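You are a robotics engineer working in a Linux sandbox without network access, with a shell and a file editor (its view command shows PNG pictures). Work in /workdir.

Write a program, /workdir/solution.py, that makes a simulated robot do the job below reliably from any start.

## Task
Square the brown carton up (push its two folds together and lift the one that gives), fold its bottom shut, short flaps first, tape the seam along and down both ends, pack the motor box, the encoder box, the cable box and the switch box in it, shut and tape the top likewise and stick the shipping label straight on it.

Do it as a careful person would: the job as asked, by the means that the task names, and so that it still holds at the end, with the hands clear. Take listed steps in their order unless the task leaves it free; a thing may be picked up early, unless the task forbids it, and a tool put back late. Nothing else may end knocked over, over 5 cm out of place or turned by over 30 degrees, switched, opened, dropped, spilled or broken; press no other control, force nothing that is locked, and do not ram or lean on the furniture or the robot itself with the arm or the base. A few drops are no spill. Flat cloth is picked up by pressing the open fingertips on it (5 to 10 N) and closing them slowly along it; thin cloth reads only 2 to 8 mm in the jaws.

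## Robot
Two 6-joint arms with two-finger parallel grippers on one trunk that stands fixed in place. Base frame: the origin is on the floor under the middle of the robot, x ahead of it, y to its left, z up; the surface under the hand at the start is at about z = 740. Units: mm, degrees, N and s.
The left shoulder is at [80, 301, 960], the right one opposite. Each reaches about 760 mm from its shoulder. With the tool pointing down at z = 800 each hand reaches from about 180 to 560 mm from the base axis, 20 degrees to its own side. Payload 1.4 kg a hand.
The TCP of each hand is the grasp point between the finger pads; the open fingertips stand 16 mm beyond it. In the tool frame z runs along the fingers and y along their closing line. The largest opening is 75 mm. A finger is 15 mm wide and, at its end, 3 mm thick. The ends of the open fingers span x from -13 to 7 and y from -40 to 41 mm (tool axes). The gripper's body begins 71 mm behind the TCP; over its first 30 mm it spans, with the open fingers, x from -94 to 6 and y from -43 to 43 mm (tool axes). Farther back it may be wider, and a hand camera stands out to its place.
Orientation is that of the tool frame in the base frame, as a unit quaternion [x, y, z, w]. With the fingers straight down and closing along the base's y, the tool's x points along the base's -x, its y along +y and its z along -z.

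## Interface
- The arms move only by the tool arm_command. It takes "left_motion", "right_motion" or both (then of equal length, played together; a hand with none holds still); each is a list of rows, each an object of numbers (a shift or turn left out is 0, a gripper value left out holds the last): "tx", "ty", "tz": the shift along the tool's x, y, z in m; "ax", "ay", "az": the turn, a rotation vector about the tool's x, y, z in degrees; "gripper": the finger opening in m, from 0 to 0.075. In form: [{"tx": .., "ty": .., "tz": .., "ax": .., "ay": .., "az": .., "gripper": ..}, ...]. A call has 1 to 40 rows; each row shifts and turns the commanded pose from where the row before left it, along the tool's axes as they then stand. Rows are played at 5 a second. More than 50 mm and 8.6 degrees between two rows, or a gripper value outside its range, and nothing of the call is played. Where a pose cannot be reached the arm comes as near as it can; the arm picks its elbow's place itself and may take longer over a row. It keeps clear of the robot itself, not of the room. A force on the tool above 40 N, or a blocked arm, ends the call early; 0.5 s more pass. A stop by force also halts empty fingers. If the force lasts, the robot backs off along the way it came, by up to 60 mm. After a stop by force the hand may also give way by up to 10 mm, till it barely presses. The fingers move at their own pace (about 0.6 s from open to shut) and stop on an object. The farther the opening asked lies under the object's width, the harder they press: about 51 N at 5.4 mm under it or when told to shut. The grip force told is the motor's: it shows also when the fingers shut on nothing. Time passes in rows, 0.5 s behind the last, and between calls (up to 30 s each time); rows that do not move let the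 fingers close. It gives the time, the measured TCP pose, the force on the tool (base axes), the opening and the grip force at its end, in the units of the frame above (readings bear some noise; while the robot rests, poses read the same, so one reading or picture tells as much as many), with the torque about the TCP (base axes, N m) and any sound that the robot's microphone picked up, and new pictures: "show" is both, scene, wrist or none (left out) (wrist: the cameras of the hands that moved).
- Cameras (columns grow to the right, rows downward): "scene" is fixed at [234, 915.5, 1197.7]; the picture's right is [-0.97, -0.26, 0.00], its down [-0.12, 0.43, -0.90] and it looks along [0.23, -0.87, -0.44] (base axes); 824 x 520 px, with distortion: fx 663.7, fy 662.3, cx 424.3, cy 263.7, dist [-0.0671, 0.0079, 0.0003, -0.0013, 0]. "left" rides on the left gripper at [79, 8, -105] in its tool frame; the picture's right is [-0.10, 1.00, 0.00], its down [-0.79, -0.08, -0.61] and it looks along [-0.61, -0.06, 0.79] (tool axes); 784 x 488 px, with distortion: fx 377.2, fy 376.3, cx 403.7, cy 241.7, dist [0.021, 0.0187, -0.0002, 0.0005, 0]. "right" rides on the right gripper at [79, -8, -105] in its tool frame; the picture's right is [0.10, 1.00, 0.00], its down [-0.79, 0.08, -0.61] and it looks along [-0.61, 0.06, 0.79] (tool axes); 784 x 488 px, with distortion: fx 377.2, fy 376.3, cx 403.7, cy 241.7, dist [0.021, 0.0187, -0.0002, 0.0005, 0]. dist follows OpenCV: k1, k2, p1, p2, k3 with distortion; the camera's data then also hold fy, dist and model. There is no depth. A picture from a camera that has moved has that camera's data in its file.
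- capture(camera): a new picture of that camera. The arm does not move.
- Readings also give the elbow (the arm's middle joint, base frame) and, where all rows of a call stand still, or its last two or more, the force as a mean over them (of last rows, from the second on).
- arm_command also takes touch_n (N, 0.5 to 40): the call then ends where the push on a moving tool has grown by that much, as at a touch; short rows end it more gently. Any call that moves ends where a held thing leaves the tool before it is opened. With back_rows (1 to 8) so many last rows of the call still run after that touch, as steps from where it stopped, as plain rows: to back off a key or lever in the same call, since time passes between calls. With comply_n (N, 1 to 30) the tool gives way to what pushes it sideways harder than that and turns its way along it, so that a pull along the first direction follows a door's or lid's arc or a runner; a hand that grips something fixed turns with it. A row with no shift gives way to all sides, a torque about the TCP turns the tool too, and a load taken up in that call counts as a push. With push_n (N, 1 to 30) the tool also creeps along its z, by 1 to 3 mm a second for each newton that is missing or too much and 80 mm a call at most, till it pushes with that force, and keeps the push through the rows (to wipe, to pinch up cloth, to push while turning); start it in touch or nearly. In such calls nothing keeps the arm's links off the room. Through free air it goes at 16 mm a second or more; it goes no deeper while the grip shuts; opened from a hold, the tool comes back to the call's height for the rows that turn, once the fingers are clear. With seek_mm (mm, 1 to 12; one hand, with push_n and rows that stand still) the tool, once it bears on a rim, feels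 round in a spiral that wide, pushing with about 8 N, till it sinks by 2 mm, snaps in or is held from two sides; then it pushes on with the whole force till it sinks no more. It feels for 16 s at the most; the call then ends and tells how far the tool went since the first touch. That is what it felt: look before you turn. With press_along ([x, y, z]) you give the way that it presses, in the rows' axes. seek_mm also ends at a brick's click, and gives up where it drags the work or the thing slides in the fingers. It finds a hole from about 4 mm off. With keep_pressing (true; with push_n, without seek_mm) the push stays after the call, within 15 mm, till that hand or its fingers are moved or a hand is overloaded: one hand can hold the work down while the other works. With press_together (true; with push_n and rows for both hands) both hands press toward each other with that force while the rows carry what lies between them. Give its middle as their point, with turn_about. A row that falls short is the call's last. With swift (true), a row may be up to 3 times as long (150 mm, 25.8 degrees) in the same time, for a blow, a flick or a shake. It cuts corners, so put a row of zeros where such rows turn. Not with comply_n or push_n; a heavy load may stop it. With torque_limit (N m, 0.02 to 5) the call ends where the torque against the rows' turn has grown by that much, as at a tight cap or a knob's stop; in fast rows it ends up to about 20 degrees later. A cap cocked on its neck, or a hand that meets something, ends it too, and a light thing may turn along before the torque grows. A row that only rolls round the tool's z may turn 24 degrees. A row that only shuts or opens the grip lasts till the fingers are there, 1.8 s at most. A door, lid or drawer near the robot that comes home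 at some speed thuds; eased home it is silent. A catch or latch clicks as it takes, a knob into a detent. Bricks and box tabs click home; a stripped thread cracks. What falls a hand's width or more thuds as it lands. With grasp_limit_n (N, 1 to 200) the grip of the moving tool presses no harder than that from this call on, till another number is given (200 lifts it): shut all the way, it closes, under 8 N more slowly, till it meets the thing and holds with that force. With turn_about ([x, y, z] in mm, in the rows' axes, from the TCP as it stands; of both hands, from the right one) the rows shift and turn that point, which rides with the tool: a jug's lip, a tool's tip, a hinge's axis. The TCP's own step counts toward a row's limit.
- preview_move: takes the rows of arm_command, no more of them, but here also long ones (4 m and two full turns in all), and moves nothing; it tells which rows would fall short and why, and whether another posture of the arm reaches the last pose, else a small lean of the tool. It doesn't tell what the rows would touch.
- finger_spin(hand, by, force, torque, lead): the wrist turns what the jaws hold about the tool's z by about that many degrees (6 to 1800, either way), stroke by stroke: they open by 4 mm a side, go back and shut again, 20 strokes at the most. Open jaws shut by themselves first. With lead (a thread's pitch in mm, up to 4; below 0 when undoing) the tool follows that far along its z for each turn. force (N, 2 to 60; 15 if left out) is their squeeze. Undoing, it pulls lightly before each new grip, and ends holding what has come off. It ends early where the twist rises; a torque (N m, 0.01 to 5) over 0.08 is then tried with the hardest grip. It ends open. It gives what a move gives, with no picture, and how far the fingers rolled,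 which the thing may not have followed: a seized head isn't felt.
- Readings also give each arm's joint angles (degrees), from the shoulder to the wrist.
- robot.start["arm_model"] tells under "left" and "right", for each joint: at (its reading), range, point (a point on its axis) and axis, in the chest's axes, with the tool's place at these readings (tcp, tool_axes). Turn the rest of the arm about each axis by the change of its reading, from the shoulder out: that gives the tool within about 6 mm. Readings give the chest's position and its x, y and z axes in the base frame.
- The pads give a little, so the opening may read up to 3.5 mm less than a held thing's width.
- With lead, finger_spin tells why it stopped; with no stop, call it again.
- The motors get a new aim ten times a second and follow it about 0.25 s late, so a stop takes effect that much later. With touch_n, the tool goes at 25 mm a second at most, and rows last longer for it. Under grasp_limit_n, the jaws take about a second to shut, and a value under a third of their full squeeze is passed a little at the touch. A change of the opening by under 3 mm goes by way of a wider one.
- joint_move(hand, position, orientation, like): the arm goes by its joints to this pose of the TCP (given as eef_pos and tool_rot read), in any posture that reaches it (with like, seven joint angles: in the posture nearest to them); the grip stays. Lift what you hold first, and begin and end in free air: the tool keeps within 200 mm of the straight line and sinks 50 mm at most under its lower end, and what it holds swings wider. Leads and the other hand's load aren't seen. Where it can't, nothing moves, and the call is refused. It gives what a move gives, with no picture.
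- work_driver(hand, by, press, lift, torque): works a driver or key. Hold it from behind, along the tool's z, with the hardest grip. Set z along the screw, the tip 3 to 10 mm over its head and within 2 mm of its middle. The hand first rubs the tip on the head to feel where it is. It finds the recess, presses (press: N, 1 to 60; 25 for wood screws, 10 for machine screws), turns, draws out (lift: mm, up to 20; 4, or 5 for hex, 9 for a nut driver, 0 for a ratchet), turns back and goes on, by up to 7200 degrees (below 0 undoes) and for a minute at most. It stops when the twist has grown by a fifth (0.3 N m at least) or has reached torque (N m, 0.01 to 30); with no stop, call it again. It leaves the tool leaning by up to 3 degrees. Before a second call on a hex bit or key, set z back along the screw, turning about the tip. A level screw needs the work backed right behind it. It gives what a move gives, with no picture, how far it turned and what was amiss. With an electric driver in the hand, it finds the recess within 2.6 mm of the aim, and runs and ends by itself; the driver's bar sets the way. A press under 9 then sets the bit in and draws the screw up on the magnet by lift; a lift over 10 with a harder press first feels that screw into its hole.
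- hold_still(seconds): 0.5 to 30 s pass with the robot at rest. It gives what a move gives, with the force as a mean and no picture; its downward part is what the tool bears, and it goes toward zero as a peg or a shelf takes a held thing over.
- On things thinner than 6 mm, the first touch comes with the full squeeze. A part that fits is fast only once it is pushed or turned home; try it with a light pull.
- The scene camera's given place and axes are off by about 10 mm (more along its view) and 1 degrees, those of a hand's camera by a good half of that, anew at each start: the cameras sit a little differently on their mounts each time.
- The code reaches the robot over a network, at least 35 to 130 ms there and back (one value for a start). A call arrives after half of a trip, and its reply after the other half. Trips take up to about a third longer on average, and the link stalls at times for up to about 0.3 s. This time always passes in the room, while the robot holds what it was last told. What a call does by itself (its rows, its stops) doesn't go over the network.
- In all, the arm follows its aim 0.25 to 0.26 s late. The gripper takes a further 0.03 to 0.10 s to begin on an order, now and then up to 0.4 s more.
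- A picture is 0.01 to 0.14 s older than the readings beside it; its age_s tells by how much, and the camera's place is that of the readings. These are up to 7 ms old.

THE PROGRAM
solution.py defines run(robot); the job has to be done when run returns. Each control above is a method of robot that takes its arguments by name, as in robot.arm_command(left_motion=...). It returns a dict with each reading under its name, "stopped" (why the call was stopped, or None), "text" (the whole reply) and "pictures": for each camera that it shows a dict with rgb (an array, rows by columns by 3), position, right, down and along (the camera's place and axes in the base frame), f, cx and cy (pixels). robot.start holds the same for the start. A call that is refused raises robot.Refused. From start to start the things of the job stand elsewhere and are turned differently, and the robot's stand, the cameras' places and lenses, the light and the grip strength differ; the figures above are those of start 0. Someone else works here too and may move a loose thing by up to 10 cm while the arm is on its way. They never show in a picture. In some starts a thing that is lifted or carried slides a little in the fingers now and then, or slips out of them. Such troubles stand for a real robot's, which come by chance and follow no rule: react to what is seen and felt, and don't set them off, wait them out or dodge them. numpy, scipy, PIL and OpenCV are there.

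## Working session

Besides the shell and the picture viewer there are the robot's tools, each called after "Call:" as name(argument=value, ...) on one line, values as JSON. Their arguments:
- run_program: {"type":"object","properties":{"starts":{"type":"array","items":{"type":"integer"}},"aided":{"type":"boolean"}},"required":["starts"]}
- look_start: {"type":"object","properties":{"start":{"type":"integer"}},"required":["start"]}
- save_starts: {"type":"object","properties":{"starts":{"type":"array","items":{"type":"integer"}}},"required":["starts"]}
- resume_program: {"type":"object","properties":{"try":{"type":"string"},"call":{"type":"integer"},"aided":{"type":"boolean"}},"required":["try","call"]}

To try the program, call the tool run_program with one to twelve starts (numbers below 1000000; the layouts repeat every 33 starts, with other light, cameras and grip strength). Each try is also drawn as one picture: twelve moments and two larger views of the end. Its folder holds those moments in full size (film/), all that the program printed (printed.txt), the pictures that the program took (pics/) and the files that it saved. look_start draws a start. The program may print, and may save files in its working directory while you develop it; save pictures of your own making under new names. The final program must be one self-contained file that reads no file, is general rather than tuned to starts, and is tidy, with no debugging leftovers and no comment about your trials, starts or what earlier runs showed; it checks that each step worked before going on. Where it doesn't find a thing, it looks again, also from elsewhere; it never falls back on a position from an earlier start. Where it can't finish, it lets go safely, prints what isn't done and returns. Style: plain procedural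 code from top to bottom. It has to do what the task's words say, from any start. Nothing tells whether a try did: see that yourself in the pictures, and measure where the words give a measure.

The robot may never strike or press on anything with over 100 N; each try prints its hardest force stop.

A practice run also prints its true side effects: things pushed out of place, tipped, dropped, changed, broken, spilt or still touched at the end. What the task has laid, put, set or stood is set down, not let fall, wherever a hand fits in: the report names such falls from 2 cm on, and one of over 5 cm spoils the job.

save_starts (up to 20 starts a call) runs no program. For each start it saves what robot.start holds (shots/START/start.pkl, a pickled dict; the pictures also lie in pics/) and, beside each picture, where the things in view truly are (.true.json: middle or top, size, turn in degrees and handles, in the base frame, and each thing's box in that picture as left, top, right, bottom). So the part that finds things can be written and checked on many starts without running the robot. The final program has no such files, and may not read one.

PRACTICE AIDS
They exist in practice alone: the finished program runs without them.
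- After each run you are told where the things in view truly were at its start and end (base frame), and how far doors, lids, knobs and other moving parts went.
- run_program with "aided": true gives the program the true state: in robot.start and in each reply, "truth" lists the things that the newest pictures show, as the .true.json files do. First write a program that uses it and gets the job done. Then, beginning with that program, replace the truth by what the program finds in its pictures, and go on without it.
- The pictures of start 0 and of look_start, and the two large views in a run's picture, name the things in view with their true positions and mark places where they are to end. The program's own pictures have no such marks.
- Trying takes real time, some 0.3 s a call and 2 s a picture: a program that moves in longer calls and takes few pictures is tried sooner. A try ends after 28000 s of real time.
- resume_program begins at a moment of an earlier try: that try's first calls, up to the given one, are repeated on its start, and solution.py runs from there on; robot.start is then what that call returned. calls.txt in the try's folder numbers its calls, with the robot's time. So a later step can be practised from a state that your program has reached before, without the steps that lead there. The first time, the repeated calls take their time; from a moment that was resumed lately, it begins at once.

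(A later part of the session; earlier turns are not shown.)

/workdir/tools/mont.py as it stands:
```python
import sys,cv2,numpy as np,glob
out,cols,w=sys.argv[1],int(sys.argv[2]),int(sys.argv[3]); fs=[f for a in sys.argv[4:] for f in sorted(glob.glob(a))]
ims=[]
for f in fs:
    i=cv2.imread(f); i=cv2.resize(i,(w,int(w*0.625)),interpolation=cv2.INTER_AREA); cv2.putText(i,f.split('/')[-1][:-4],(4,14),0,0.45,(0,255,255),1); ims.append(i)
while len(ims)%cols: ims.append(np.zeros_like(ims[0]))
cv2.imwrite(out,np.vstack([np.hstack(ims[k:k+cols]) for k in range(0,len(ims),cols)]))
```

```bash
cd /workdir; grep -n "STEP\|TROUBLE" runs/107_start56/log.txt | cut -c1-220 | head -40; echo; awk '/STEP 6/,/STEP 10/' runs/107_start56/log.txt | cut -c1-260 | grep -v "^snap" | head -90
```

```text
1:STEP 0 finding the things | call 0 t=0.0 rt=0 cpu=0
85:STEP 1 making room | call 63 t=68.8 rt=174 cpu=20
140:STEP 2 squaring the carton | call 105 t=138.1 rt=277 cpu=25
206:STEP 3 turning its bottom up | call 143 t=208.5 rt=394 cpu=29
223:STEP 4 folding the short bottom flaps | call 154 t=240.3 rt=443 cpu=31
239:STEP 5 shutting and taping the bottom | call 165 t=259.1 rt=476 cpu=32
333:STEP 6 sliding the carton back | call 226 t=396.6 rt=738 cpu=37
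348:STEP 7 turning it on its side | call 235 t=418.3 rt=774 cpu=39
365:STEP 8 turning it upright | call 246 t=447.4 rt=819 cpu=40
396:STEP 9 packing the motor box | call 266 t=497.0 rt=895 cpu=44
430:   TROUBLE Failed('a move was stopped: stopped in row 3 (left hand): the arm was blocked; the commanded pose is now the measured one') ['pack:2063', 'lower_into_carton:1798', 'lower_onto:1790', 'move:284', 'play:2213
481:   TROUBLE Failed('a move was stopped: stopped in row 10 (left hand): the force on the tool passed its limit at 44 N (the readings are from after the stop); the commanded pose is now the measured one') ['pack:2063', 
571:   TROUBLE Failed('a move was stopped: stopped in row 3 (left hand): the arm was blocked; the commanded pose is now the measured one') ['pack:2063', 'lower_into_carton:1798', 'lower_onto:1790', 'move:284', 'play:2213
622:   TROUBLE Failed('a move was stopped: stopped in row 11 (left hand): the force on the tool passed its limit at 46 N (the readings are from after the stop); the commanded pose is now the measured one') ['pack:2063', 
676:   TROUBLE Failed('a move was stopped: stopped in row 3 (left hand): the arm was blocked; the commanded pose is now the measured one') ['pack:2063', 'lower_into_carton:1798', 'lower_onto:1790', 'move:284', 'play:2213
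727:   TROUBLE Failed('a move was stopped: stopped in row 10 (left hand): the force on the tool passed its limit at 45 N (the readings are from after the stop); the commanded pose is now the measured one') ['pack:2063', 

STEP 6 sliding the carton back | call 226 t=396.6 rt=738 cpu=37
#229 t=404.3 slide L[275.1  88.8 902.4] e[-0.4  0.7 -0.2] F[ 3.2 -0.6  1.2] w0.0 R[ 532.4 -109.6  902.6] e[ 0.4 -3.5  2.9] F[-5.7  0.8  0. ] w0.0 
#230 t=406.7 slide L[299.3  72.9 901. ] e[-26.9  15.3 -30.5] F[-5.7  4.3 -1.4] w0.0 R[507.2 -90.3 897.2] e[ 26.9 -18.8  -7.1] F[ 9.5 -3.7  0.3] w0.0 
   NOTE apart 250.53 252
#231 t=410.6 slide L[402.9 153.9 901.1] e[ -0.8  20.4 -11.3] F[-6.6  6.3 -1.3] w0.0 R[ 390.  -111.9  897.9] e[  8.9 -22.9 -12.6] F[ 2.5 -6.8  1.8] w0.0 
   NOTE slid 252.21
#232 t=412.0 slide L[401.7 178.7 903. ] e[ 0.8 -0.8  0.4] F[-0.6  0.   0.7] w0.0 R[ 392.7 -137.2  899.3] e[ 1.3  0.9 -0.4] F[-1.2  0.9 -0.7] w0.0 
#233 t=416.6 look_from L[ 285.4  231.1 1058.9] e[ 0.1 -0.4  1.3] F[ 1.2 -0.2  2.3] w75.0 R[ 287.6 -191.9 1056.3] e[ 0.7 -1.1 -1.5] F[-1.  -1.7 -2.3] w75.0 
#234 t=417.4 settle L[ 285.   231.2 1057.7] e[-0.3 -0.2  0.1] F[ 0.7 -0.3  1.6] w75.0 R[ 287.4 -191.9 1056.7] e[ 0.5 -1.1 -1.1] F[-0.5 -0.8  0.7] w75.0 
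#235 t=418.3 settle L[ 285.   231.2 1057.7] e[-0.3 -0.2  0.1] F[1.1 0.7 0.6] w75.0 R[ 287.1 -191.4 1056.8] e[ 0.2 -0.6 -1.1] F[-0.1 -0.4  0.9] w75.0 
   FIT card [400.4  27.9 -87.3] sd [0.4 0.7 0.3] share 0.74 views 2
   CARTON shut at the bottom [400.4  27.9] -87.3 err u -6.2 v -1.4 yaw 0.7
   TRUE c[315.0, 22.0, 876.0] yaw-88.0 tilt90 babo=90 frbo=90 lebo=92 leto=0 lewa=88 ribo=94 rito=0
STEP 7 turning it on its side | call 235 t=418.3 rt=774 cpu=39
#238 t=425.2 quarter_turn L[390.6 221.6 937.8] e[ 1.1 -0.5  0.8] F[-0.1  0.4  1.8] w75.0 R[ 409.  -166.2  938.7] e[1.2 0.3 1.6] F[0.7 1.  0.5] w75.0 
#239 t=426.3 quarter_turn L[390.9 194.9 879.4] e[ 0.1 -0.2  2.3] F[-0.1  1.3  2. ] w75.0 R[ 406.  -140.8  879.1] e[-0.5 -1.2  2. ] F[0.1 0.3 1. ] w75.0 
#240 t=427.7 quarter_turn L[388.6 165.6 882.4] e[6.1 9.6 0.2] F[-1.   7.2  0.8] w75.0 R[ 405.8 -111.8  882.1] e[ 12.  -13.5  -1.2] F[-1.3 -7.6  2.4] w75.0 
   NOTE apart 246.79 248
#241 t=433.4 quarter_turn L[403.1 160.6 857.6] e[ 2.5 13.   7.4] F[-1.9  8.8  5. ] w75.0 R[ 402.9 -117.2  857.3] e[  3.  -11.1   6. ] F[-5.8 -7.4  4.1] w75.0 
#242 t=434.5 quarter_turn L[406.4 161.1 850.9] e[ 5.9 13.5 15.6] F[-1.6  9.2  5.3] w75.0 R[ 407.4 -116.6  854.6] e[  7.4 -10.5  18.3] F[ 0.1 -8.   4.7] w75.0 
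   NOTE apart 246.52 248
#243 t=437.1 quarter_turn L[398.8 249.4 899.6] e[-0.9 -0.1 -1.4] F[ 3.3  2.5 -0.8] w75.0 R[ 399.9 -209.5  898.8] e[ 0.2  0.1 -2.2] F[ 2.7 -0.2 -0.4] w75.0 
#244 t=445.8 look_from L[ 286.5  228.6 1054.2] e[-0.  -0.1 -0.6] F[ 0.1  0.9 -2.1] w75.0 R[ 288.5 -188.3 1052.5] e[ 0.4 -0.3 -2.6] F[ 0.9 -0.1 -1.8] w75.0 
#245 t=446.6 settle L[ 286.4  228.3 1054.2] e[-0.1 -0.4 -0.7] F[-0.2  0.9  0.3] w75.0 R[ 288.6 -187.7 1053. ] e[ 0.5  0.3 -2. ] F[-0.2 -0.4 -0.1] w75.0 
#246 t=447.4 settle L[ 286.4  228.3 1054.2] e[-0.1 -0.4 -0.7] F[ 0.1  0.2 -0.6] w75.0 R[ 288.6 -187.7 1053. ] e[ 0.5  0.3 -2. ] F[ 0.1 -0.5 -1. ] w75.0 
   FIT card [462.4  53.6 -75.1] sd [0.6 1.1 0.4] share 0.46 views 2
   CARTON lying on its side [462.4  53.6] -75.1 err u -4.9 v -38.4 yaw -0.1
   TRUE c[500.0, 62.0, 792.0] yaw-75.0 tilt90 bato=1 frto=-0 lebo=90 leto=0 lewa=88 ribo=90 rito=0
STEP 8 turning it upright | call 246 t=447.4 rt=819 cpu=40
#249 t=453.4 slide L[422.4 211.2 903.9] e[0.7 1.3 1.3] F[-2.9 -0.2  0. ] w0.0 R[ 496.5 -103.3  901.8] e[ 1.  -0.   2.1] F[1.8 0.2 0.9] w0.0 
#250 t=455.6 slide L[430.5 175.5 907.1] e[-3.5 11.6 -6.1] F[-0.2  3.1  0.4] w0.0 R[482.9 -66.6 904.4] e[ 13.1 -16.2  -2.5] F[-0.6 -3.3  0.6] w0.0 
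   NOTE apart 233.06 252
#251 t=457.9 slide L[405.4 146.3 907.3] e[ 1.7 12.7 -5.1] F[-1.9  3.4 -0.1] w0.0 R[ 387.3 -101.4  904.4] e[  6.2 -12.4  -6.1] F[ 0.5 -5.7  0.7] w0.0 
   NOTE slid 233.36
#252 t=459.3 slide L[400.9 177.7 905. ] e[-0.  -1.7  2.4] F[ 1.3 -0.8  0.5] w0.0 R[ 392.6 -137.8  899.9] e[1.2 0.3 0.3] F[-0.2  2.  -1. ] w0.0 
#253 t=464.2 look_from L[ 285.9  228.6 1055.1] e[-0.6 -0.1  0.2] F[ 0.5  0.  -0.5] w75.0 R[ 288.7 -187.8 1053.5] e[ 0.5  0.2 -1.5] F[-0.4 -1.5 -2.3] w74.4 
#254 t=465.0 settle L[ 286.5  228.9 1055.2] e[-0.1  0.2  0.4] F[-0.4 -0.7 -0.1] w75.0 R[ 288.8 -188.  1053.1] e[ 0.7  0.  -1.9] F[-0.1 -0.7  0.1] w74.4 
#255 t=465.8 settle L[ 285.6  228.4 1054.5] e[-0.9 -0.3 -0.3] F[ 0.3 -0.1  0.3] w75.0 R[ 288.8 -188.  1053.1] e[ 0.7  0.  -1.9] F[ 0.1  0.6 -1.1] w74.4 
   FIT card [396.5  24.9 -90.3] sd [0.6 0.9 0.3] share 0.58 views 2
   CARTON lying on its side [396.5  24.9] -90.3 err u -3.7 v -43.6 yaw 1.7
   TRUE c[440.0, 23.0, 792.0] yaw-92.0 tilt90 babo=90 bato=1 frto=-0 lebo=90 leto=1 lewa=88 ribo=90 rito=1
#258 t=474.8 quarter_turn L[372.4 219.8 898.4] e[0.7 0.2 0.4] F[ 0.8 -0.2  1.3] w75.0 R[ 371.3 -170.3  898.7] e[ 1.5 -0.9  0.6] F[0.2 0.1 1.3] w74.4 
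#259 t=475.8 quarter_turn L[373.  193.5 840.2] e[1.5 0.9 2.1] F[-1.9  1.6  2.7] w75.0 R[ 368.4 -143.2  839.6] e[-1.5 -0.8  1.5] F[-0.2 -1.7  2.2] w74.4 
#260 t=477.2 quarter_turn L[368.5 164.9 844.1] e[ 7.5 10.4  1.2] F[0.5 8.5 2.7] w75.0 R[ 365.6 -113.6  844.1] e[  5.2 -10.6  -0.5] F[ -1.7 -10.8   4.4] w74.1 
   NOTE apart 247.41 248
#261 t=482.9 quarter_turn L[408.5 159.2 833.3] e[-0.1 12.1 -6. ] F[-3.   5.7  0.6] w75.0 R[ 406.5 -118.   831.6] e[ -1.4 -12.4  -8.7] F[-5.3 -4.3  1.4] w74.4 
#262 t=483.9 quarter_turn L[409.1 159.1 820.8] e[ 0.5 11.9 -3.4] F[-1.3  6.9  1. ] w75.0 R[ 406.3 -118.   818.1] e[ -1.6 -12.4  -7.2] F[-0.7 -5.9 -0.1] w74.4 
   NOTE apart 246.06 248
#263 t=486.6 quarter_turn L[406.1 248.4 888.1] e[-1.6 -1.1 -1.9] F[ 2.1  1.7 -0.9] w75.0 R[ 408.  -209.3  887.2] e[ 0.3  0.2 -2.8] F[ 2.6 -0.3 -0.3] w74.4 
#264 t=495.3 look_from L[ 285.2  230.2 1056.1] e[-0.4 -0.5 -0.8] F[0.8 0.4 0.2] w75.0 R[ 287.7 -189.7 1055.2] e[ 0.4  0.5 -2. ] F[ 0.4 -1.  -0.6] w74.4 
#265 t=496.1 settle L[ 286.1  231.  1056.4] e[ 0.5  0.2 -0.6] F[ 0.3 -0.3  1. ] w75.0 R[ 287.7 -189.7 1055.2] e[ 0.4  0.5 -2. ] F[-0.2  0.   0.2] w74.4 
#266 t=497.0 settle L[ 285.6  230.7 1056.2] e[-0.  -0.  -0.7] F[ 0.5 -0.4 -0.2] w75.0 R[ 287.7 -189.7 1055.2] e[ 0.4  0.5 -2. ] F[ 0.3  0.6 -1. ] w74.4 
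   FIT card [388.4  27.8 -89. ] sd [0.4 0.7 0.2] share 0.69 views 2
   CARTON open at the top [388.4  27.8] -89.0 err u -8.1 v 120.4 yaw 1.0
   TRUE c[355.0, 23.0, 742.0] yaw-90.0 tilt0 babo=90 bato=1 lebo=90 leto=2 lewa=88 ribo=90 rito=1
STEP 9 packing the motor box | call 266 t=497.0 rt=895 cpu=44
#269 t=500.3 pack R[ 290.3 -330.1 1038.5] e[ 0.3 -0.1 -1.5] F[ 0.1  0.  -0.6] w74.4 
#270 t=504.5 look_from L[251.9 280.4 939.5] e[ 0.9 -1.3  1.3] F[0.7 0.  0.8] w75.0 
#271 t=505.3 settle L[251.5 280.5 939.6] e[ 0.4 -1.3  1.4] F[-0.1  0.5 -0.1] w75.0 R[ 290.3 -330.1 1038.5] e[ 0.3 -0.1 -1.5] F[-0.6  0.2  0.2] w74.4 
   FIT blue [292.6 278.   10.9] sd [0.5 0.4 0.7] share 1.00 views 1
   BOX motor box [292.6 278. ] 11 true ([296.0, 274.0, 760.0], -169.0, 0)
#273 t=507.1 come_over L[293.4 277.2 817.8] e[ 0.8 -0.8  1.8] F[-3.   0.3  0.5] w75.0 
   NOTE hover 0.94
#275 t=508.7 pick_box L[293.7 276.2 768.1] e[ 1.1 -1.8  2.1] F[-3.   0.6  1.9] w75.0 
#276 t=510.2 pick_box L[293.8 277.2 767.7] e[ 1.3 -0.8  1.7] F[0.6 0.7 1.8] w54.6 
#277 t=511.5 pick_box L[290.3 277.4 812.1] e[-2.3 -0.6 -3.9] F[-0.2  0.3 -4. ] w54.6 
   PLAN set_box_down 0.0s gap -1 l:carton ends 41 l:platform, -1 l:carton
#278 t=514.1 set_box_down L[274.9 250.1 813.4] e[-0.1  0.1 -2.6] F[ 1.  -1.  -2.5] w54.6 
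#279 t=515.3 set_box_down L[275.7 250.3 767.5] e[0.7 0.3 3.5] F[-0.6 -0.6  8. ] w54.6 
#280 t=516.8 let_go_of_box L[275.3 249.7 767.9] e[ 0.3 -0.3  3.9] F[-0.7  0.8 -0.8] w65.7 
   BOX motor box [275. 250.] -60 true ([277.0, 247.0, 760.0], 121.0, 0)
#281 t=518.0 set_box_down L[273.1 251.3 814.7] e[-1.9  1.3 -1.3] F[ 0.   0.2 -1.3] w65.7 
   PLAN look_from 0.3s gap -1 l:carton ends -1 l:carton, 47 l:left shoulder
#282 t=520.8 look_from L[230.5 251.8 939. ] e[1.4 0.2 0.9] F[2.1 0.5 1. ] w74.7 
#283 t=521.6 settle L[230.4 251.5 939. ] e[ 1.4 -0.   0.9] F[0.3 0.3 0.7] w74.7 R[ 290.6 -330.5 1039. ] e[ 0.6 -0.5 -1. ] F[-0.4  0.1  0.1] w74.4 
   FIT blue [274.6 249.3 -58.3] sd [0.7 0.5 1. ] share 0.94 views 1
   BOX motor box [274.6 249.3] -58 true ([277.0, 247.0, 760.0], 121.0, 0)
#285 t=524.8 come_over L[279.8 241.2 817.1] e[-0.   0.5  1.1] F[0.9 0.  1.2] w74.7 
   NOTE hover 0.92
#287 t=526.4 pick_box L[281.7 240.1 767. ] e[ 1.8 -0.7  1. ] F[0.8 1.3 2. ] w74.7 
#288 t=527.4 pick_box L[281.2 240.4 766.2] e[ 1.3 -0.3  0.2] F[ 0.1 -1.3  0. ] w54.9 
#289 t=528.7 pick_box L[274.4 242.3 811.5] e[-5.5  1.5 -4.5] F[ 0.9 -0.1 -5.2] w54.9 
#290 t=532.6 lower_into_carton L[385.3 -13.6 980. ] e[-3.9  4.2 -5. ] F[-1.5  2.2 -2.8] w54.9 
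#291 t=535.4 lower_onto L[407.2 -93.1 928.4] e[ 51.8 -64.3 128.4] F[-4.2  7.1 26.6] w54.9 
#292 t=536.9 lower_onto L[ 424.6 -117.5  944.4] e[ 69.2 -88.8 174.4] F[0.3 0.7 0.8] w54.9 stops so far: 1 ; stopped in row 3 (left hand): the arm was blocked; the commanded pose is now the measured one
   TROUBLE Failed('a move was stopped: stopped in row 3 (left hand): the arm was blocked; the commanded pose is now the measured one') ['pack:2063', 'lower_into_carton:1798', 'lower_onto:1790', 'move:284', 'play:2213', 'play:269']
   TRUE c[399.0, -73.0, 742.0] yaw-87.0 tilt0 babo=90 bato=1 frbo=90 lebo=90 lewa=88 ribo=90 rito=1
#294 t=538.0 get_clear L[ 423.5 -116.1  945.7] e[-1.1  1.4 -8.7] F[-0.5  2.1 -0.7] w54.9 R[ 281.8 -334.5 1070.4] e[ 0.8  0.4 -1.3] F[-1.8  1.7 -2.6] w74.4 stops so far: 1
#295 t=539.1 get_clear L[ 415.2 -108.2  957.3] e[ -9.4   9.4 -42.2] F[-1.2  1.  -4.4] w54.9 R[ 281.5 -334.4 1069.9] e[ 0.6  0.4 -1.8] F[-0.8  0.9 -1. ] w74.4 stops so far: 1
#296 t=540.3 get_clear L[ 420.  -113.6 1023.4] e[ -4.6   3.9 -36. ] F[-2.2  1.7 -3.8] w54.9 R[ 281.8 -334.5 1070.4] e[ 0.8  0.4 -1.3] F[-0.7  0.1 -0.9] w74.4 stops so far: 1
```

```bash
cd /workdir; ls runs/107_start56 | head -150 | tr '\n' ' '; echo; ls runs/107_start56/film; awk '/STEP 7/,/STEP 9/' runs/107_start56/log.txt | grep "^snap"; for r in 37 41 52 59 61 63 64 65; do echo == $r; awk '/STEP 7/,/STEP 9/' runs/107_start$r/log.txt | grep -v "^snap\|settle\|look_from" | cut -c1-200 | sed -n '5,6p;9,11p'; done
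```

```text
calls.txt film film.png log.txt pics printed.txt s001_survey_left.pkl s001_survey_left.png s002_survey_right.pkl s002_survey_right.png s003_survey_left.pkl s003_survey_left.png s004_survey_right.pkl s004_survey_right.png s005_survey_left.pkl s005_survey_left.png s006_survey_right.pkl s006_survey_right.png s007_survey_left.pkl s007_survey_left.png s008_survey_right.pkl s008_survey_right.png s009_survey_left.pkl s009_survey_left.png s010_survey_right.pkl s010_survey_right.png s011_survey_left.pkl s011_survey_left.png s012_survey_right.pkl s012_survey_right.png s013_survey_left.pkl s013_survey_left.png s014_survey_right.pkl s014_survey_right.png s015_survey_left.pkl s015_survey_left.png s016_survey_right.pkl s016_survey_right.png s017_survey_left.pkl s017_survey_left.png s018_survey_right.pkl s018_survey_right.png s019_survey_left.pkl s019_survey_left.png s020_survey_right.pkl s020_survey_right.png s021_survey_left.pkl s021_survey_left.png s022_survey_right.pkl s022_survey_right.png s023_survey_left.pkl s023_survey_left.png s024_survey_right.pkl s024_survey_right.png s025_survey_left.pkl s025_survey_left.png s026_survey_right.pkl s026_survey_right.png s027_findgun_right.pkl s027_findgun_right.png s028_still_right.pkl s028_still_right.png s029_findgun_right.pkl s029_findgun_right.png s030_findbox_left.pkl s030_findbox_left.png s031_comeover_left.pkl s031_comeover_left.png s032_findbox_left.pkl s032_findbox_left.png s033_comeover_left.pkl s033_comeover_left.png s034_findcarton_left.pkl s034_findcarton_left.png s035_findcarton_right.pkl s035_findcarton_right.png s036_findcarton_left.pkl s036_findcarton_left.png s037_findcarton_right.pkl s037_findcarton_right.png s038_still_left.pkl s038_still_left.png s039_still_right.pkl s039_still_right.png s040_findcarton_left.pkl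 s040_findcarton_left.png s041_findcarton_right.pkl s041_findcarton_right.png s042_findcarton_left.pkl s042_findcarton_left.png s043_findcarton_right.pkl s043_findcarton_right.png s044_findcarton_left.pkl s044_findcarton_left.png s045_findcarton_right.pkl s045_findcarton_right.png s046_findgun_right.pkl s046_findgun_right.png s047_findcarton_left.pkl s047_findcarton_left.png s048_findcarton_right.pkl s048_findcarton_right.png s049_far80_scene.pkl s049_far80_scene.png s050_findcarton_right.pkl s050_findcarton_right.png s051_still_right.pkl s051_still_right.png s052_tapewall_scene.pkl s052_tapewall_scene.png s053_findcarton_left.pkl s053_findcarton_left.png s054_findcarton_right.pkl s054_findcarton_right.png s055_findcarton_left.pkl s055_findcarton_left.png s056_findcarton_right.pkl s056_findcarton_right.png s057_findcarton_left.pkl s057_findcarton_left.png s058_findcarton_right.pkl s058_findcarton_right.png s059_findcarton_left.pkl s059_findcarton_left.png s060_findcarton_right.pkl s060_findcarton_right.png s061_findcarton_left.pkl s061_findcarton_left.png s062_findcarton_right.pkl s062_findcarton_right.png s063_findbox_left.pkl s063_findbox_left.png s064_comeover_left.pkl s064_comeover_left.png s065_findbox_left.pkl s065_findbox_left.png s066_comeover_left.pkl s066_comeover_left.png s067_trouble_scene.pkl s067_trouble_scene.png s068_findcarton_left.pkl s068_findcarton_left.png s069_findcarton_right.pkl s069_findcarton_right.png s070_findcarton_left.pkl s070_findcarton_left.png s071_findcarton_right.pkl s071_findcarton_right.png s072_findbox_left.pkl s072_findbox_left.png 
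00_0s.png
01_37s.png
02_83s.png
03_135s.png
04_192s.png
05_270s.png
06_354s.png
07_477s.png
08_595s.png
09_718s.png
10_804s.png
11_880s.png
snap s057_findcarton_left call 247
snap s058_findcarton_right call 248
snap s059_findcarton_left call 256
snap s060_findcarton_right call 257
snap s061_findcarton_left call 267
snap s062_findcarton_right call 268
== 37
   NOTE apart 251.74 248
#241 t=414.3 quarter_turn L[398.5 161.5 842.7] e[-1.8 15.  -7.6] F[-4.7  9.   1.4] w74.5 R[ 400.7 -121.1  839.4] e[  0.8 -14.9 -12. ] F[ 2.8 -9.8 -2.3] w74.8 
#243 t=417.9 quarter_turn L[397.9 248.4 898.7] e[-1.8 -1.1 -2.3] F[ 0.3  0.3 -2. ] w74.5 R[ 399.3 -208.3  897.9] e[-0.5  1.2 -3.1] F[ 2.5 -1.8  0.1] w74.8 
   FIT card [393.   17.7 -89.3] sd [0.3 0.5 0.2] share 0.66 views 2
   CARTON lying on its side [393.   17.7] -89.3 err u 2.1 v 0.0 yaw 0.7
== 41
   NOTE apart 249.15 248
#251 t=428.7 quarter_turn L[399.8 160.5 845.1] e[-0.7 13.2 -5.1] F[-0.3  5.7  0.2] w74.9 R[ 401.2 -119.4  842. ] e[  1.  -12.3  -9.1] F[-2.5 -5.7 -0.2] w74.9 
#253 t=432.3 quarter_turn L[399.4 249.9 899.8] e[-0.3  0.4 -1.2] F[ 2.2  1.  -0.6] w74.9 R[ 399.9 -209.5  900.1] e[ 0.2  0.1 -0.9] F[ 3.4  0.  -0.9] w74.9 
   FIT card [396.8  20.9 -89.3] sd [0.4 0.7 0.3] share 0.82 views 2
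   CARTON lying on its side [396.8  20.9] -89.3 err u -1.0 v 0.7 yaw -0.3
== 52
   NOTE apart 249.39 248
#242 t=420.3 quarter_turn L[389.8 159.5 845.6] e[-1.  11.3 -4.5] F[-2.5  5.8  0.4] w74.9 R[ 390.7 -121.2  839.4] e[ -0.1 -12.8 -11.5] F[-3.4 -6.1  0.3] w74.9 
#244 t=423.9 quarter_turn L[389.9 248.2 900.7] e[ 0.1 -1.3 -0.3] F[ 1.5  1.3 -0.5] w74.9 R[ 388.7 -210.1  899.8] e[-1.  -0.6 -1.2] F[ 1.8 -0.5 -2.1] w74.9 
   FIT card [382.3  20.  -89.9] sd [0.4 0.6 0.2] share 0.59 views 2
   CARTON lying on its side [382.3  20. ] -89.9 err u -0.0 v 2.3 yaw -0.9
== 59
   NOTE apart 248.49 248
#229 t=407.1 quarter_turn L[398.2 159.6 845.3] e[-2.2 13.3 -5. ] F[-5.1  5.   1.6] w74.9 R[ 401.9 -119.6  841.3] e[  1.7 -12.8  -9.8] F[-3.1 -4.5  0.2] w74.9 
#231 t=410.8 quarter_turn L[399.9 249.1 898.8] e[ 0.2 -0.5 -2.3] F[-0.3 -0.9 -0.3] w74.9 R[ 400.4 -209.   899.3] e[ 0.7  0.5 -1.7] F[ 0.5 -1.2  1. ] w74.9 
   FIT card [393.2  17.8 -89.3] sd [0.4 0.6 0.2] share 0.68 views 2
   CARTON lying on its side [393.2  17.8] -89.3 err u 1.0 v -1.9 yaw -0.3
== 61
   NOTE apart 247.81 248
#253 t=448.9 quarter_turn L[399.8 159.7 844.9] e[-0.8 12.2 -5.2] F[-0.2  5.9  1.2] w74.9 R[ 400.4 -119.1  842.2] e[ -0.  -11.6  -9.1] F[ 2.3 -6.5 -2. ] w74.9 
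#255 t=452.6 quarter_turn L[398.9 250.3 899.3] e[-0.8  0.8 -1.7] F[ 1.8  1.7 -1.8] w74.9 R[ 398.6 -209.1  896.5] e[-1.1  0.4 -4.5] F[ 2.7 -1.2 -1.3] w74.9 
   FIT card [393.2  19.  -90. ] sd [0.5 0.6 0.3] share 0.71 views 2
   CARTON lying on its side [393.2  19. ] -90.0 err u 1.8 v -0.9 yaw -1.0
== 63
   NOTE apart 249.76 248
#261 t=469.0 quarter_turn L[422.4 160.1 848.2] e[ 2.5 14.9 -2.4] F[-1.3  7.  -0.3] w75.0 R[ 419.6 -121.1  840. ] e[ -0.1 -15.1 -11.4] F[ 2.8 -7.9 -2.3] w75.0 
#263 t=472.8 quarter_turn L[419.7 249.3 898.9] e[ 0.1 -0.2 -2.1] F[ 4.3  1.4 -1. ] w75.0 R[ 419.4 -208.9  898.3] e[-0.2  0.6 -2.7] F[ 2.8 -1.  -1.7] w75.0 
   FIT card [414.7  16.6 -90. ] sd [0.5 0.7 0.3] share 0.67 views 2
   CARTON lying on its side [414.7  16.6] -90.0 err u 2.3 v -0.4 yaw -1.0
== 64
   NOTE apart 248.18 248
#241 t=420.1 quarter_turn L[400.2 159.7 844.2] e[-0.3 12.7 -6. ] F[-0.3  6.3  1.9] w74.9 R[ 400.7 -119.8  841. ] e[  0.3 -12.5 -10.1] F[-4.3 -6.8  0. ] w74.2 
#243 t=423.7 quarter_turn L[399.3 249.1 899.3] e[-0.4 -0.4 -1.7] F[ 1.5  2.2 -0.2] w74.9 R[ 399.1 -210.   898.4] e[-0.6 -0.4 -2.6] F[ 1.5 -0.6  0.3] w74.2 
   FIT card [390.8  17.3 -89.8] sd [0.4 0.7 0.2] share 0.68 views 2
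   CARTON lying on its side [390.8  17.3] -89.8 err u 2.6 v -1.3 yaw -0.8
== 65
   NOTE apart 249.52 248
#253 t=450.0 quarter_turn L[399.5 159.6 842.2] e[-1.  12.7 -8.1] F[-3.1  6.5  0.8] w74.7 R[ 401.  -121.5  841.7] e[  0.6 -14.   -9.5] F[-2.6 -6.2 -0.3] w75.0 
#255 t=453.9 quarter_turn L[399.9 248.8 897.8] e[ 0.1 -0.8 -3.2] F[1.9 1.6 0. ] w74.7 R[ 400.3 -208.7  899.3] e[ 0.6  0.8 -1.7] F[2.5 0.1 0.3] w75.0 
   FIT card [392.   15.9 -90.8] sd [0.4 0.6 0.2] share 0.70 views 2
   CARTON lying on its side [392.   15.9] -90.8 err u 2.9 v -2.0 yaw -0.8
```

```bash
cd /workdir; python3 tools/mont.py /tmp/m.png 3 520 runs/107_start56/s055_findcarton_left.png runs/107_start56/s056_findcarton_right.png runs/107_start56/s057_findcarton_left.png runs/107_start56/s058_findcarton_right.png runs/107_start56/s061_findcarton_left.png runs/107_start56/s062_findcarton_right.png runs/107_start56/film/06_354s.png runs/107_start56/film/07_477s.png runs/107_start56/s067_trouble_scene.png; cat runs/107_start56/printed.txt | head -20
```

```text
Trouble: a move was stopped: stopped in row 3 (left hand): the arm was blocked; the commanded pose is now the measured one.
Trouble: a move was stopped: stopped in row 10 (left hand): the force on the tool passed its limit at 44 N (the readings are from after the stop); the commanded pose is now the measured one.
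Trouble: a move was stopped: stopped in row 3 (left hand): the arm was blocked; the commanded pose is now the measured one.
Trouble: a move was stopped: stopped in row 11 (left hand): the force on the tool passed its limit at 46 N (the readings are from after the stop); the commanded pose is now the measured one.
Trouble: a move was stopped: stopped in row 3 (left hand): the arm was blocked; the commanded pose is now the measured one.
Trouble: a move was stopped: stopped in row 10 (left hand): the force on the tool passed its limit at 45 N (the readings are from after the stop); the commanded pose is now the measured one.
Not done: packing the motor box; packing the encoder box; packing the cable box; packing the switch box; folding the short top flaps; shutting and taping the top; putting the tape gun back; sliding the carton back; taking the label; laying it on the carton; pressing it down; clearing the hands.
```

View /tmp/m.png

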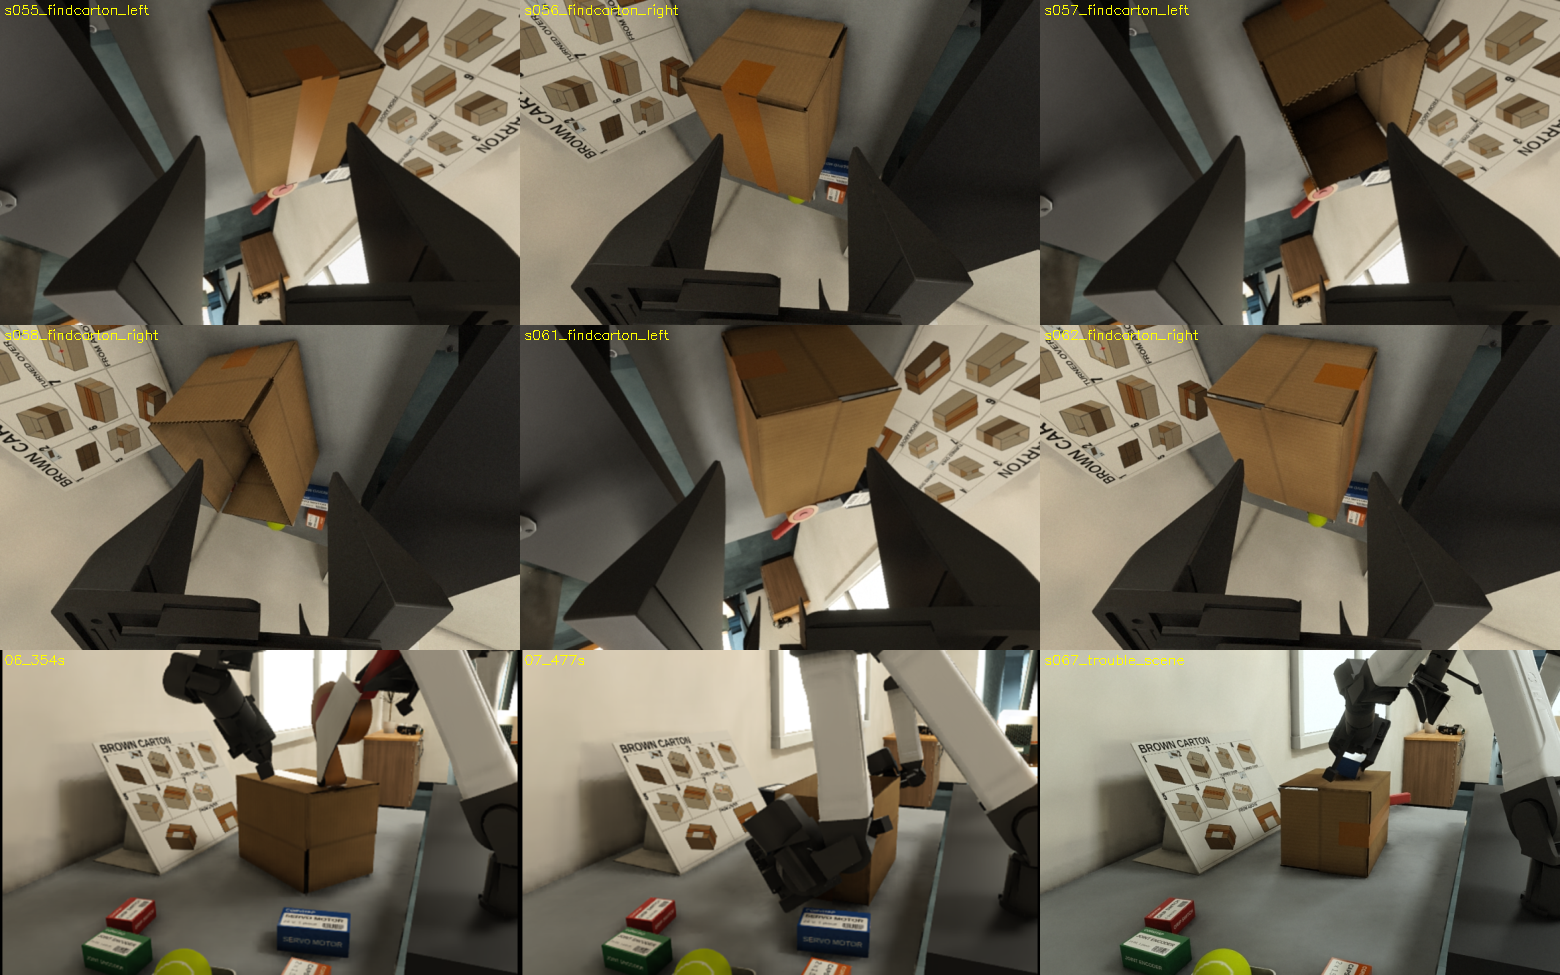

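```bash
cd /workdir; grep -n "STEP\|TROUBLE" runs/107_start33/log.txt | cut -c1-220 | head -30; echo; awk '/STEP 5/,/STEP 6/' runs/107_start33/log.txt | cut -c1-230 | grep -v "settle\|look_from\|get_clear" | sed -n '16,150p'
```

```text
1:STEP 0 finding the things | call 0 t=0.0 rt=0 cpu=0
88:STEP 1 making room | call 63 t=65.0 rt=172 cpu=21
111:STEP 2 squaring the carton | call 81 t=100.0 rt=221 cpu=23
177:STEP 3 turning its bottom up | call 119 t=166.4 rt=336 cpu=27
194:STEP 4 folding the short bottom flaps | call 130 t=196.4 rt=380 cpu=28
210:STEP 5 shutting and taping the bottom | call 141 t=214.5 rt=411 cpu=29
288:   TROUBLE Failed('no tape went on the left end') ['shut_and_tape:2043', 'require:27']
366:   TROUBLE Failed('the tape does not take hold') ['shut_and_tape:2042', 'lay_tape:1557']
408:   TROUBLE Failed('the tape gun is nowhere to be seen') ['shut_and_tape:2036', 'make_gun_ready:1938', 'find_gun:1063', 'find:832']
443:   TROUBLE Failed('the tape gun is nowhere to be seen') ['shut_and_tape:2036', 'make_gun_ready:1938', 'find_gun:1063', 'find:832']
478:   TROUBLE Failed('the tape gun is nowhere to be seen') ['shut_and_tape:2036', 'make_gun_ready:1938', 'find_gun:1063', 'find:832']
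513:   TROUBLE Failed('the tape gun is nowhere to be seen') ['shut_and_tape:2036', 'make_gun_ready:1938', 'find_gun:1063', 'find:832']

#156 t=244.7 fold_long_flaps L[ 447.9   55.8 1072.3] e[-1.3  2.8 -0.1] F[-0.8  0.   1.1] w59.6 R[ 327.5 -137.  1037.6] e[-1.1 -1.8  0.1] F[-0.7 -0.2  0. ] w0.0 
#157 t=245.8 fold_long_flaps L[450.1  52.6 982.8] e[ 0.9 -0.4  0.3] F[ 2.  -2.4  1.2] w59.6 R[ 346.2 -111.8 1001.9] e[ 0.  -1.   2.4] F[ 0.1 -0.1  1.2] w0.0 
#158 t=247.1 fold_long_flaps L[451.4  55.2 981.8] e[-0.1 -1.1 -0.7] F[ 0.2 -0.8  0.6] w31.4 
#159 t=251.7 fold_long_flaps L[447.5  50.4 981.8] e[ 3.7  4.7 -0.6] F[0.9 0.7 0.6] w31.8 R[391.5 -49.  940. ] e[24.9 22.9 47. ] F[-0.1 -1.3 12.3] w0.0 
#160 t=253.3 fold_long_flaps L[ 402.9   81.2 1001.8] e[ 0.7 -0.7 -1.6] F[ 1.7 -2.1  1.1] w43.7 R[390.3 -48.7 938. ] e[40.1 39.2 65. ] F[-0.5 -1.8 17.3] w0.0 
#161 t=256.9 fold_long_flaps L[357.3  25.4 943.8] e[ 28.7 -14.7  30.8] F[1.4 2.  3.8] w43.7 R[391.8 -48.  938.8] e[36.2 35.5 63.9] F[-1.3 -0.2 18.1] w0.0 
snap s045_far80_scene call 162
   TRUE c[360.0, -81.0, 876.0] yaw-32.0 tilt90 babo=88 bato=1 frbo=90 frto=1 lebo=92 leto=0 lewa=88 ribo=93 rito=0
#163 t=258.5 fold_long_flaps L[355.4  25.8 939. ] e[ 43.2 -41.1  68.2] F[-1.8  2.8 19.4] w43.7 
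   NOTE held flaps -1.21 -1.58
#164 t=261.1 fold_long_flaps R[ 308.1 -164.7 1009.9] e[1.6 1.2 0.3] F[1.4 1.6 0.1] w0.0 
snap s046_findcarton_right call 167
   FIT card [404.6  -5.  -32.3] sd [0.7 0.6 0.5] share 0.83 views 1
   CARTON shut at the bottom [404.6  -5. ] -32.3 err u -5.4 v 2.5 yaw -0.3
   TRUE c[359.0, -82.0, 876.0] yaw-32.0 tilt90 babo=90 bato=0 frbo=90 frto=2 lebo=93 leto=0 lewa=88 ribo=93 rito=0
#168 t=273.5 grasp_gun R[ 435.  -448.5  870.8] e[-0.5  1.4  0.8] F[ 0.3  0.6 -1.3] w63.6 
snap s047_still_right call 169
   NOTE still there [ 1.7 -6.2 -0.2] 0.86 0.86
#170 t=275.3 grasp_gun R[ 436.1 -450.   761.3] e[ 0.6 -0.1  3.3] F[ 0.5 -1.1  1.4] w63.6 
#171 t=276.5 grasp_gun R[ 436.8 -451.   760.8] e[ 1.3 -1.1  2.8] F[ 0.4 -0.6  0.6] w21.8 
   NOTE gun width 21.8
#172 t=278.7 take_gun R[ 436.5 -449.3  926.8] e[ 1.   0.6 -3.2] F[-3.1  2.2 -5.6] w21.8 
#173 t=287.3 lay_tape R[ 592.7 -115.5 1160.9] e[-1.5 -1.3  0.9] F[-1.  -1.2 -4.8] w21.8 
#174 t=288.7 roll R[ 583.2 -107.3 1052.5] e[ 1.8 -1.1 -5.5] F[ 5.4  0.4 -3.4] w21.8 
      ROLL [-170  -62    0] s -169 z -67 v -2
#175 t=291.0 roll R[ 545.   -86.9 1058. ] e[ 63.2 -35.5  28.6] F[ 9.5 -6.  -1.8] w22.9 
      ROLL [-136.   -57.1    0.     9.5] s -118 z -60 v -6
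#176 t=292.4 roll R[ 539.   -83.9 1077.8] e[ 70.2 -41.2  16.3] F[ 9.  -5.7 -7.4] w22.9 heard: rip
      ROLL [-118.4  -30.     0.     9.5   -0.5] s -116 z -41 v -7
#177 t=293.8 roll R[ 539.5  -83.4 1108.4] e[ 70.  -41.   12.9] F[ 7.7 -6.7 -7. ] w22.9 heard: rip
      ROLL [-118.4    1.9    0.     9.5   -0.5] s -116 z -10 v -8
#178 t=296.3 roll R[ 518.1  -65.7 1144.4] e[ 0.9 -0.1 -1.5] F[ 1.3 -0.1 -4.4] w21.8 
      ROLL [-107.4   24.     4. ] s -106 z 23 v 0
#179 t=298.7 roll R[ 517.6  -66.2 1126. ] e[ 4.7  5.1 66.4] F[-1.6 -1.1  5.7] w21.8 heard: rip, rip
      ROLL [-113.1   12.     4.     0.     9. ] s -100 z 6 v -8
#180 t=301.1 roll R[ 443.8  -13.2 1128.8] e[22.5  8.4 76.1] F[2.5 0.  5.1] w21.8 heard: rip
      ROLL [-28  12   9   0   9] s -36 z 6 v 2
#181 t=303.0 lay_tape L[330.7  40.3 958.4] e[ 1.6 -0.6 -1.1] F[ 2.2 -1.9  0.6] w43.7 
#182 t=304.8 lay_tape L[433.2 109.2 969.2] e[-1.1  0.5 -0.2] F[-5.3  0.2 -1.1] w0.0 
#183 t=308.6 roll R[ 260.9  101.4 1105.4] e[15.3  5.  63.4] F[ 0.4 -3.6  3.6] w21.8 heard: rip, rip, rip
      ROLL [95 12 38  0  9] s 87 z 6 v -3
#184 t=309.5 lay_tape L[395.1  45.8 957.2] e[ 0.8  0.5 -0.2] F[-2.9  0.7 -1.2] w0.0 
#185 t=312.3 lay_tape L[377.2  55.7 933.7] e[ 32.8 -40.   77.5] F[ 3.4  1.6 24. ] w0.0 
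#186 t=314.1 roll R[ 209.   131.1 1052.1] e[4.5 2.6 6.8] F[-1.8  0.  -4.3] w21.8 heard: rip
      ROLL [134.4  12.   42.    0.    9. ] s 140 z -41 v -23
#187 t=316.1 roll R[ 186.9  145.  1029.6] e[1.1 1.1 3.4] F[ 0.3  2.7 -2.6] w21.8 
      ROLL [156.6 -63.8  44. ] s 157 z -61 v 3
#188 t=317.8 roll R[ 197.   134.3 1011.1] e[-21.   26.8  10.1] F[-4.6  2.  -2.6] w21.8 
      ROLL [151.6 -68.5  47.   -8. ] s 125 z -65 v -14
snap s048_tapewall_scene call 189
   TRUE c[358.0, -84.0, 876.0] yaw-32.0 tilt90 babo=90 bato=-1 frbo=90 frto=3 lebo=92 leto=0 lewa=88 ribo=93 rito=0
#190 t=319.5 roll R[195.5 133.1 969.3] e[-24.9  28.8  12.7] F[-4.7  5.  -1.4] w21.8 heard: snap
      ROLL [ 151.6 -113.8   46.    -8. ] s 126 z -107 v -13
#191 t=322.0 roll R[ 190.9  142.1 1095.6] e[-0.3  1.6 -3. ] F[-1.2 -1.8 -6.7] w21.8 
      ROLL [228 -22  19] s 230 z -25 v 1
#192 t=323.8 lay_tape L[413.6  79.4 979. ] e[-2.   0.3 -0.4] F[-4.2  0.7 -1.3] w0.0 
   TROUBLE Failed('no tape went on the left end') ['shut_and_tape:2043', 'require:27']
snap s049_trouble_scene call 193
   TRUE c[359.0, -83.0, 876.0] yaw-32.0 tilt90 babo=90 bato=-0 frbo=90 frto=2 lebo=92 leto=0 lewa=88 ribo=93 rito=0
#201 t=341.7 lay_gun_down R[ 436.6 -450.3  930.8] e[ 1.1 -0.5  0.8] F[-1.1  0.3 -2.9] w21.8 
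#202 t=343.7 lay_gun_down R[ 438.2 -451.   778.6] e[ 2.6 -1.1  2.6] F[ 1.1 -0.9 -3.3] w21.8 
#203 t=344.9 lay_gun_down R[ 444.7 -449.1  769.9] e[ 9.1  0.8 10.9] F[-0.3  0.6 -1.9] w21.8 
#204 t=345.6 lay_gun_down R[ 443.3 -449.4  765.1] e[7.7 0.4 7.1] F[-1.3 -0.4  1.4] w21.8 
#205 t=346.6 lay_gun_down R[ 439.7 -450.8  762.4] e[ 4.1 -0.9  4.4] F[-0.5  0.   1. ] w59.9 
#206 t=347.7 lay_gun_down R[ 434.5 -446.9  867.5] e[-1.1  3.  -2.5] F[-0.1  0.2 -2. ] w59.9 
snap s050_findcarton_left call 210
snap s051_findcarton_right call 211
   FIT card [405.9  -8.4 -34.4] sd [0.6 0.5 0.4] share 0.82 views 2
   CARTON shut at the bottom [405.9  -8.4] -34.4 err u -2.9 v 1.2 yaw -2.4
   TRUE c[359.0, -83.0, 876.0] yaw-32.0 tilt90 babo=90 bato=-0 frbo=90 frto=2 lebo=92 leto=0 lewa=88 ribo=93
snap s052_findgun_right call 214
   FIT gun red [ 416.8 -483.3   54.5] sd [0.6 0.7 0.6] share 0.64 views 1
   GUN [ 416.8 -483.3] 54.5 true ([419.0, -485.0, 769.0], 54.0, 0)
#215 t=365.5 fold_long_flaps L[ 451.9   57.5 1073.4] e[0.3 2.  0.9] F[-4.2  2.6 -4.7] w59.9 R[ 336.1 -136.8 1036.7] e[ 0.7 -1.3 -0.8] F[ 1.8 -0.1  0.6] w0.0 
#216 t=366.7 fold_long_flaps L[452.6  56.3 980.9] e[ 1.   0.8 -1.6] F[ 1.  -0.3  1. ] w59.9 R[ 352.2 -111.  1003. ] e[-0.1 -0.3  3.6] F[-0.7 -0.3  1.2] w0.0 
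#217 t=367.9 fold_long_flaps L[452.7  57.6 980.5] e[-1.1 -1.2 -2. ] F[ 0.6 -0.9  0.2] w31.8 
#218 t=372.5 fold_long_flaps L[444.6  46.6 980.9] e[-1.9 -1.4 -1.5] F[0.6 0.8 0. ] w31.8 R[395.7 -49.1 939.5] e[23.6 21.3 46.5] F[ 0.6 -2.  14.4] w0.0 
#219 t=374.1 fold_long_flaps L[ 402.9   81.5 1002. ] e[-1.  -1.7 -1.4] F[ 2.7 -2.9  1.5] w44.0 R[394.  -49.4 938.3] e[37.9 36.8 65.5] F[-2.  -2.1 17.7] w0.0 
#220 t=377.7 fold_long_flaps L[333.9  31.5 941.1] e[ 2.1 -8.4 28.2] F[-4.   0.3 13.1] w44.0 R[399.9 -44.3 937.6] e[38.6 37.4 62.9] F[ 1.7 -0.2 16.3] w0.0 
snap s053_far80_scene call 221
   TRUE c[368.0, -68.0, 876.0] yaw-32.0 tilt90 babo=90 bato=11 frbo=90 frto=-9 lebo=92 leto=0 lewa=88 ribo=93 rito=0
#222 t=379.4 fold_long_flaps L[332.5  32.8 935.2] e[ 17.2 -34.1  64.7] F[-7.8  4.3 25. ] w44.0 
   NOTE held flaps -5.66 -3.27
#223 t=382.0 fold_long_flaps R[ 315.1 -167.1 1010.3] e[ 1.1 -0.5  0.7] F[0.5 1.1 0.9] w0.0 
snap s054_findcarton_right call 226
   FIT card [404.5  -3.7 -33.3] sd [0.9 0.8 0.6] share 0.70 views 1
   CARTON shut at the bottom [404.5  -3.7] -33.3 err u -6.9 v -13.6 yaw -1.3
   TRUE c[369.0, -68.0, 876.0] yaw-32.0 tilt90 babo=90 bato=11 frbo=90 frto=-9 lebo=92 leto=0 lewa=88 ribo=93 rito=0
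#227 t=394.3 grasp_gun R[ 440.4 -446.   870. ] e[-2.6  0.7  0. ] F[-2.1  1.2  0.3] w64.0 
snap s055_still_right call 228
   NOTE still there [ 1.  -6.2 -0.4] 0.84 0.87
#229 t=396.2 grasp_gun R[ 442.7 -447.5  759.9] e[-0.2 -0.8  1.9] F[-2.2  2.1  0.6] w64.0 
#230 t=397.4 grasp_gun R[ 443.5 -446.8  759.3] e[ 0.5 -0.1  1.3] F[0.2 0.8 0.8] w21.8 
   NOTE gun width 21.8
#231 t=399.6 take_gun R[ 443.5 -447.   927.2] e[ 0.5 -0.4 -2.8] F[-0.7  0.6 -4.9] w21.8 
#232 t=408.2 lay_tape R[ 590.2 -118.6 1163.8] e[-2.  -2.5  3.8] F[ 1.2 -0.1 -3.2] w21.8 
#233 t=409.5 roll R[ 580.7 -109.5 1053. ] e[ 1.1 -1.6 -5. ] F[ 2.2  0.3 -2.3] w21.8 
      ROLL [-170  -62    0] s -169 z -66 v -3
#234 t=411.9 roll R[ 544.1  -87.6 1058.1] e[ 63.2 -35.7  29.4] F[10.8 -4.9 -2. ] w22.9 
      ROLL [-136.   -57.7    0.     9.5] s -119 z -60 v -6
#235 t=413.2 roll R[ 538.3  -84.3 1079.7] e[ 69.3 -40.9  18.2] F[10.1 -5.  -5.1] w23.3 
      ROLL [-119.5  -30.     0.     9.5   -0.5] s -117 z -39 v -6
#236 t=414.9 roll R[ 550.8  -90.2 1086.7] e[ 3.4 -3.5  0.7] F[ 3.5  0.9 -2.8] w21.8 
      ROLL [-131.5  -34.     0. ] s -140 z -34 v -0
#237 t=415.9 roll R[ 576.3 -108.8 1054.2] e[-3.3 -1.  -3.8] F[-3.4  0.5 -5.5] w21.8 
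      ROLL [-170  -62    0] s -165 z -65 v -4
#238 t=418.4 roll R[ 541.7  -86.4 1055.7] e[ 76.4 -40.4  32.4] F[12.1 -6.6 -2.2] w23.3 
      ROLL [-136.   -58.9    0.    11.5] s -114 z -61 v -7
#239 t=419.8 roll R[ 533.9  -80.4 1077.3] e[ 84.7 -45.2  19.8] F[11.2 -6.9 -6. ] w24.1 
      ROLL [-114.   -30.     0.    11.5   -0.5] s -110 z -41 v -7
#240 t=421.6 roll R[ 546.9  -89.3 1086.9] e[ 4.1 -5.6  0.9] F[ 0.7 -0.1 -4.2] w21.8 
      ROLL [-126.  -34.    0.] s -138 z -34 v -2
#241 t=422.7 roll R[ 577.7 -109.  1056.4] e[-1.9 -1.1 -1.6] F[-0.2  0.8 -2.5] w21.8 
      ROLL [-170  -62    0] s -167 z -63 v -3
#242 t=425.5 roll R[ 538.   -82.9 1055. ] e[ 84.6 -40.9  36.1] F[10.  -6.7 -2.8] w24.4 
      ROLL [-136.   -60.9    0.    13. ] s -107 z -62 v -6
#243 t=427.0 roll R[ 527.2  -76.8 1078.3] e[ 95.1 -48.7  23.2] F[11.5 -8.2 -5.8] w24.8 
      ROLL [-106.8  -30.     0.    13.    -0.5] s -102 z -40 v -7
#244 t=429.0 roll R[ 543.7  -86.8 1091.9] e[ 6.9 -7.   5.9] F[-2.4 -1.2 -5.4] w21.8 
      ROLL [-118.8  -34.     0. ] s -138 z -30 v 1
   TROUBLE Failed('the tape does not take hold') ['shut_and_tape:2042', 'lay_tape:1557']
snap s056_trouble_scene call 245
   TRUE c[369.0, -70.0, 876.0] yaw-32.0 tilt90 babo=90 bato=10 frbo=90 frto=-8 lebo=95 leto=0 lewa=88 ribo=93 rito=0
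   PLAN rest 0.4s gap 1 r:carton ends 1 r:carton, 11 r:right shoulder
#253 t=445.4 lay_gun_down R[ 453.6 -439.6  948.9] e[10.7  7.1 18.9] F[ 3.7 -2.   0.6] w0.0 
#254 t=447.4 lay_gun_down R[ 461.5 -440.   809.3] e[18.5  6.7 33.3] F[ 0.  -0.5  6. ] w0.0 
#255 t=448.6 lay_gun_down R[ 467.8 -439.3  808. ] e[24.8  7.3 49. ] F[-3.1 -0.2 11.8] w0.0 
#256 t=449.3 lay_gun_down R[ 467.6 -440.7  807. ] e[24.6  6.  49. ] F[-3.8 -1.1 17.2] w0.0 
#257 t=450.5 lay_gun_down R[ 488.8 -454.3  811.8] e[45.9 -7.6 53.8] F[-0.8 -1.9 14.4] w59.9 
#258 t=451.7 lay_gun_down R[ 446.3 -444.6  870.8] e[3.4 2.1 0.8] F[-1.1  0.8 -0.7] w60.7 
snap s057_findcarton_left call 262
snap s058_findcarton_right call 263
   FIT card [412.5  -0.8 -33. ] sd [0.6 0.5 0.3] share 0.76 views 2
   CARTON shut at the bottom [412.5  -0.8] -33.0 err u 0.6 v -2.3 yaw -1.0
   TRUE c[365.0, -71.0, 876.0] yaw-32.0 tilt90 babo=90 bato=1 frbo=90 frto=-2 lebo=95 leto=0 lewa=88 ribo=93
```

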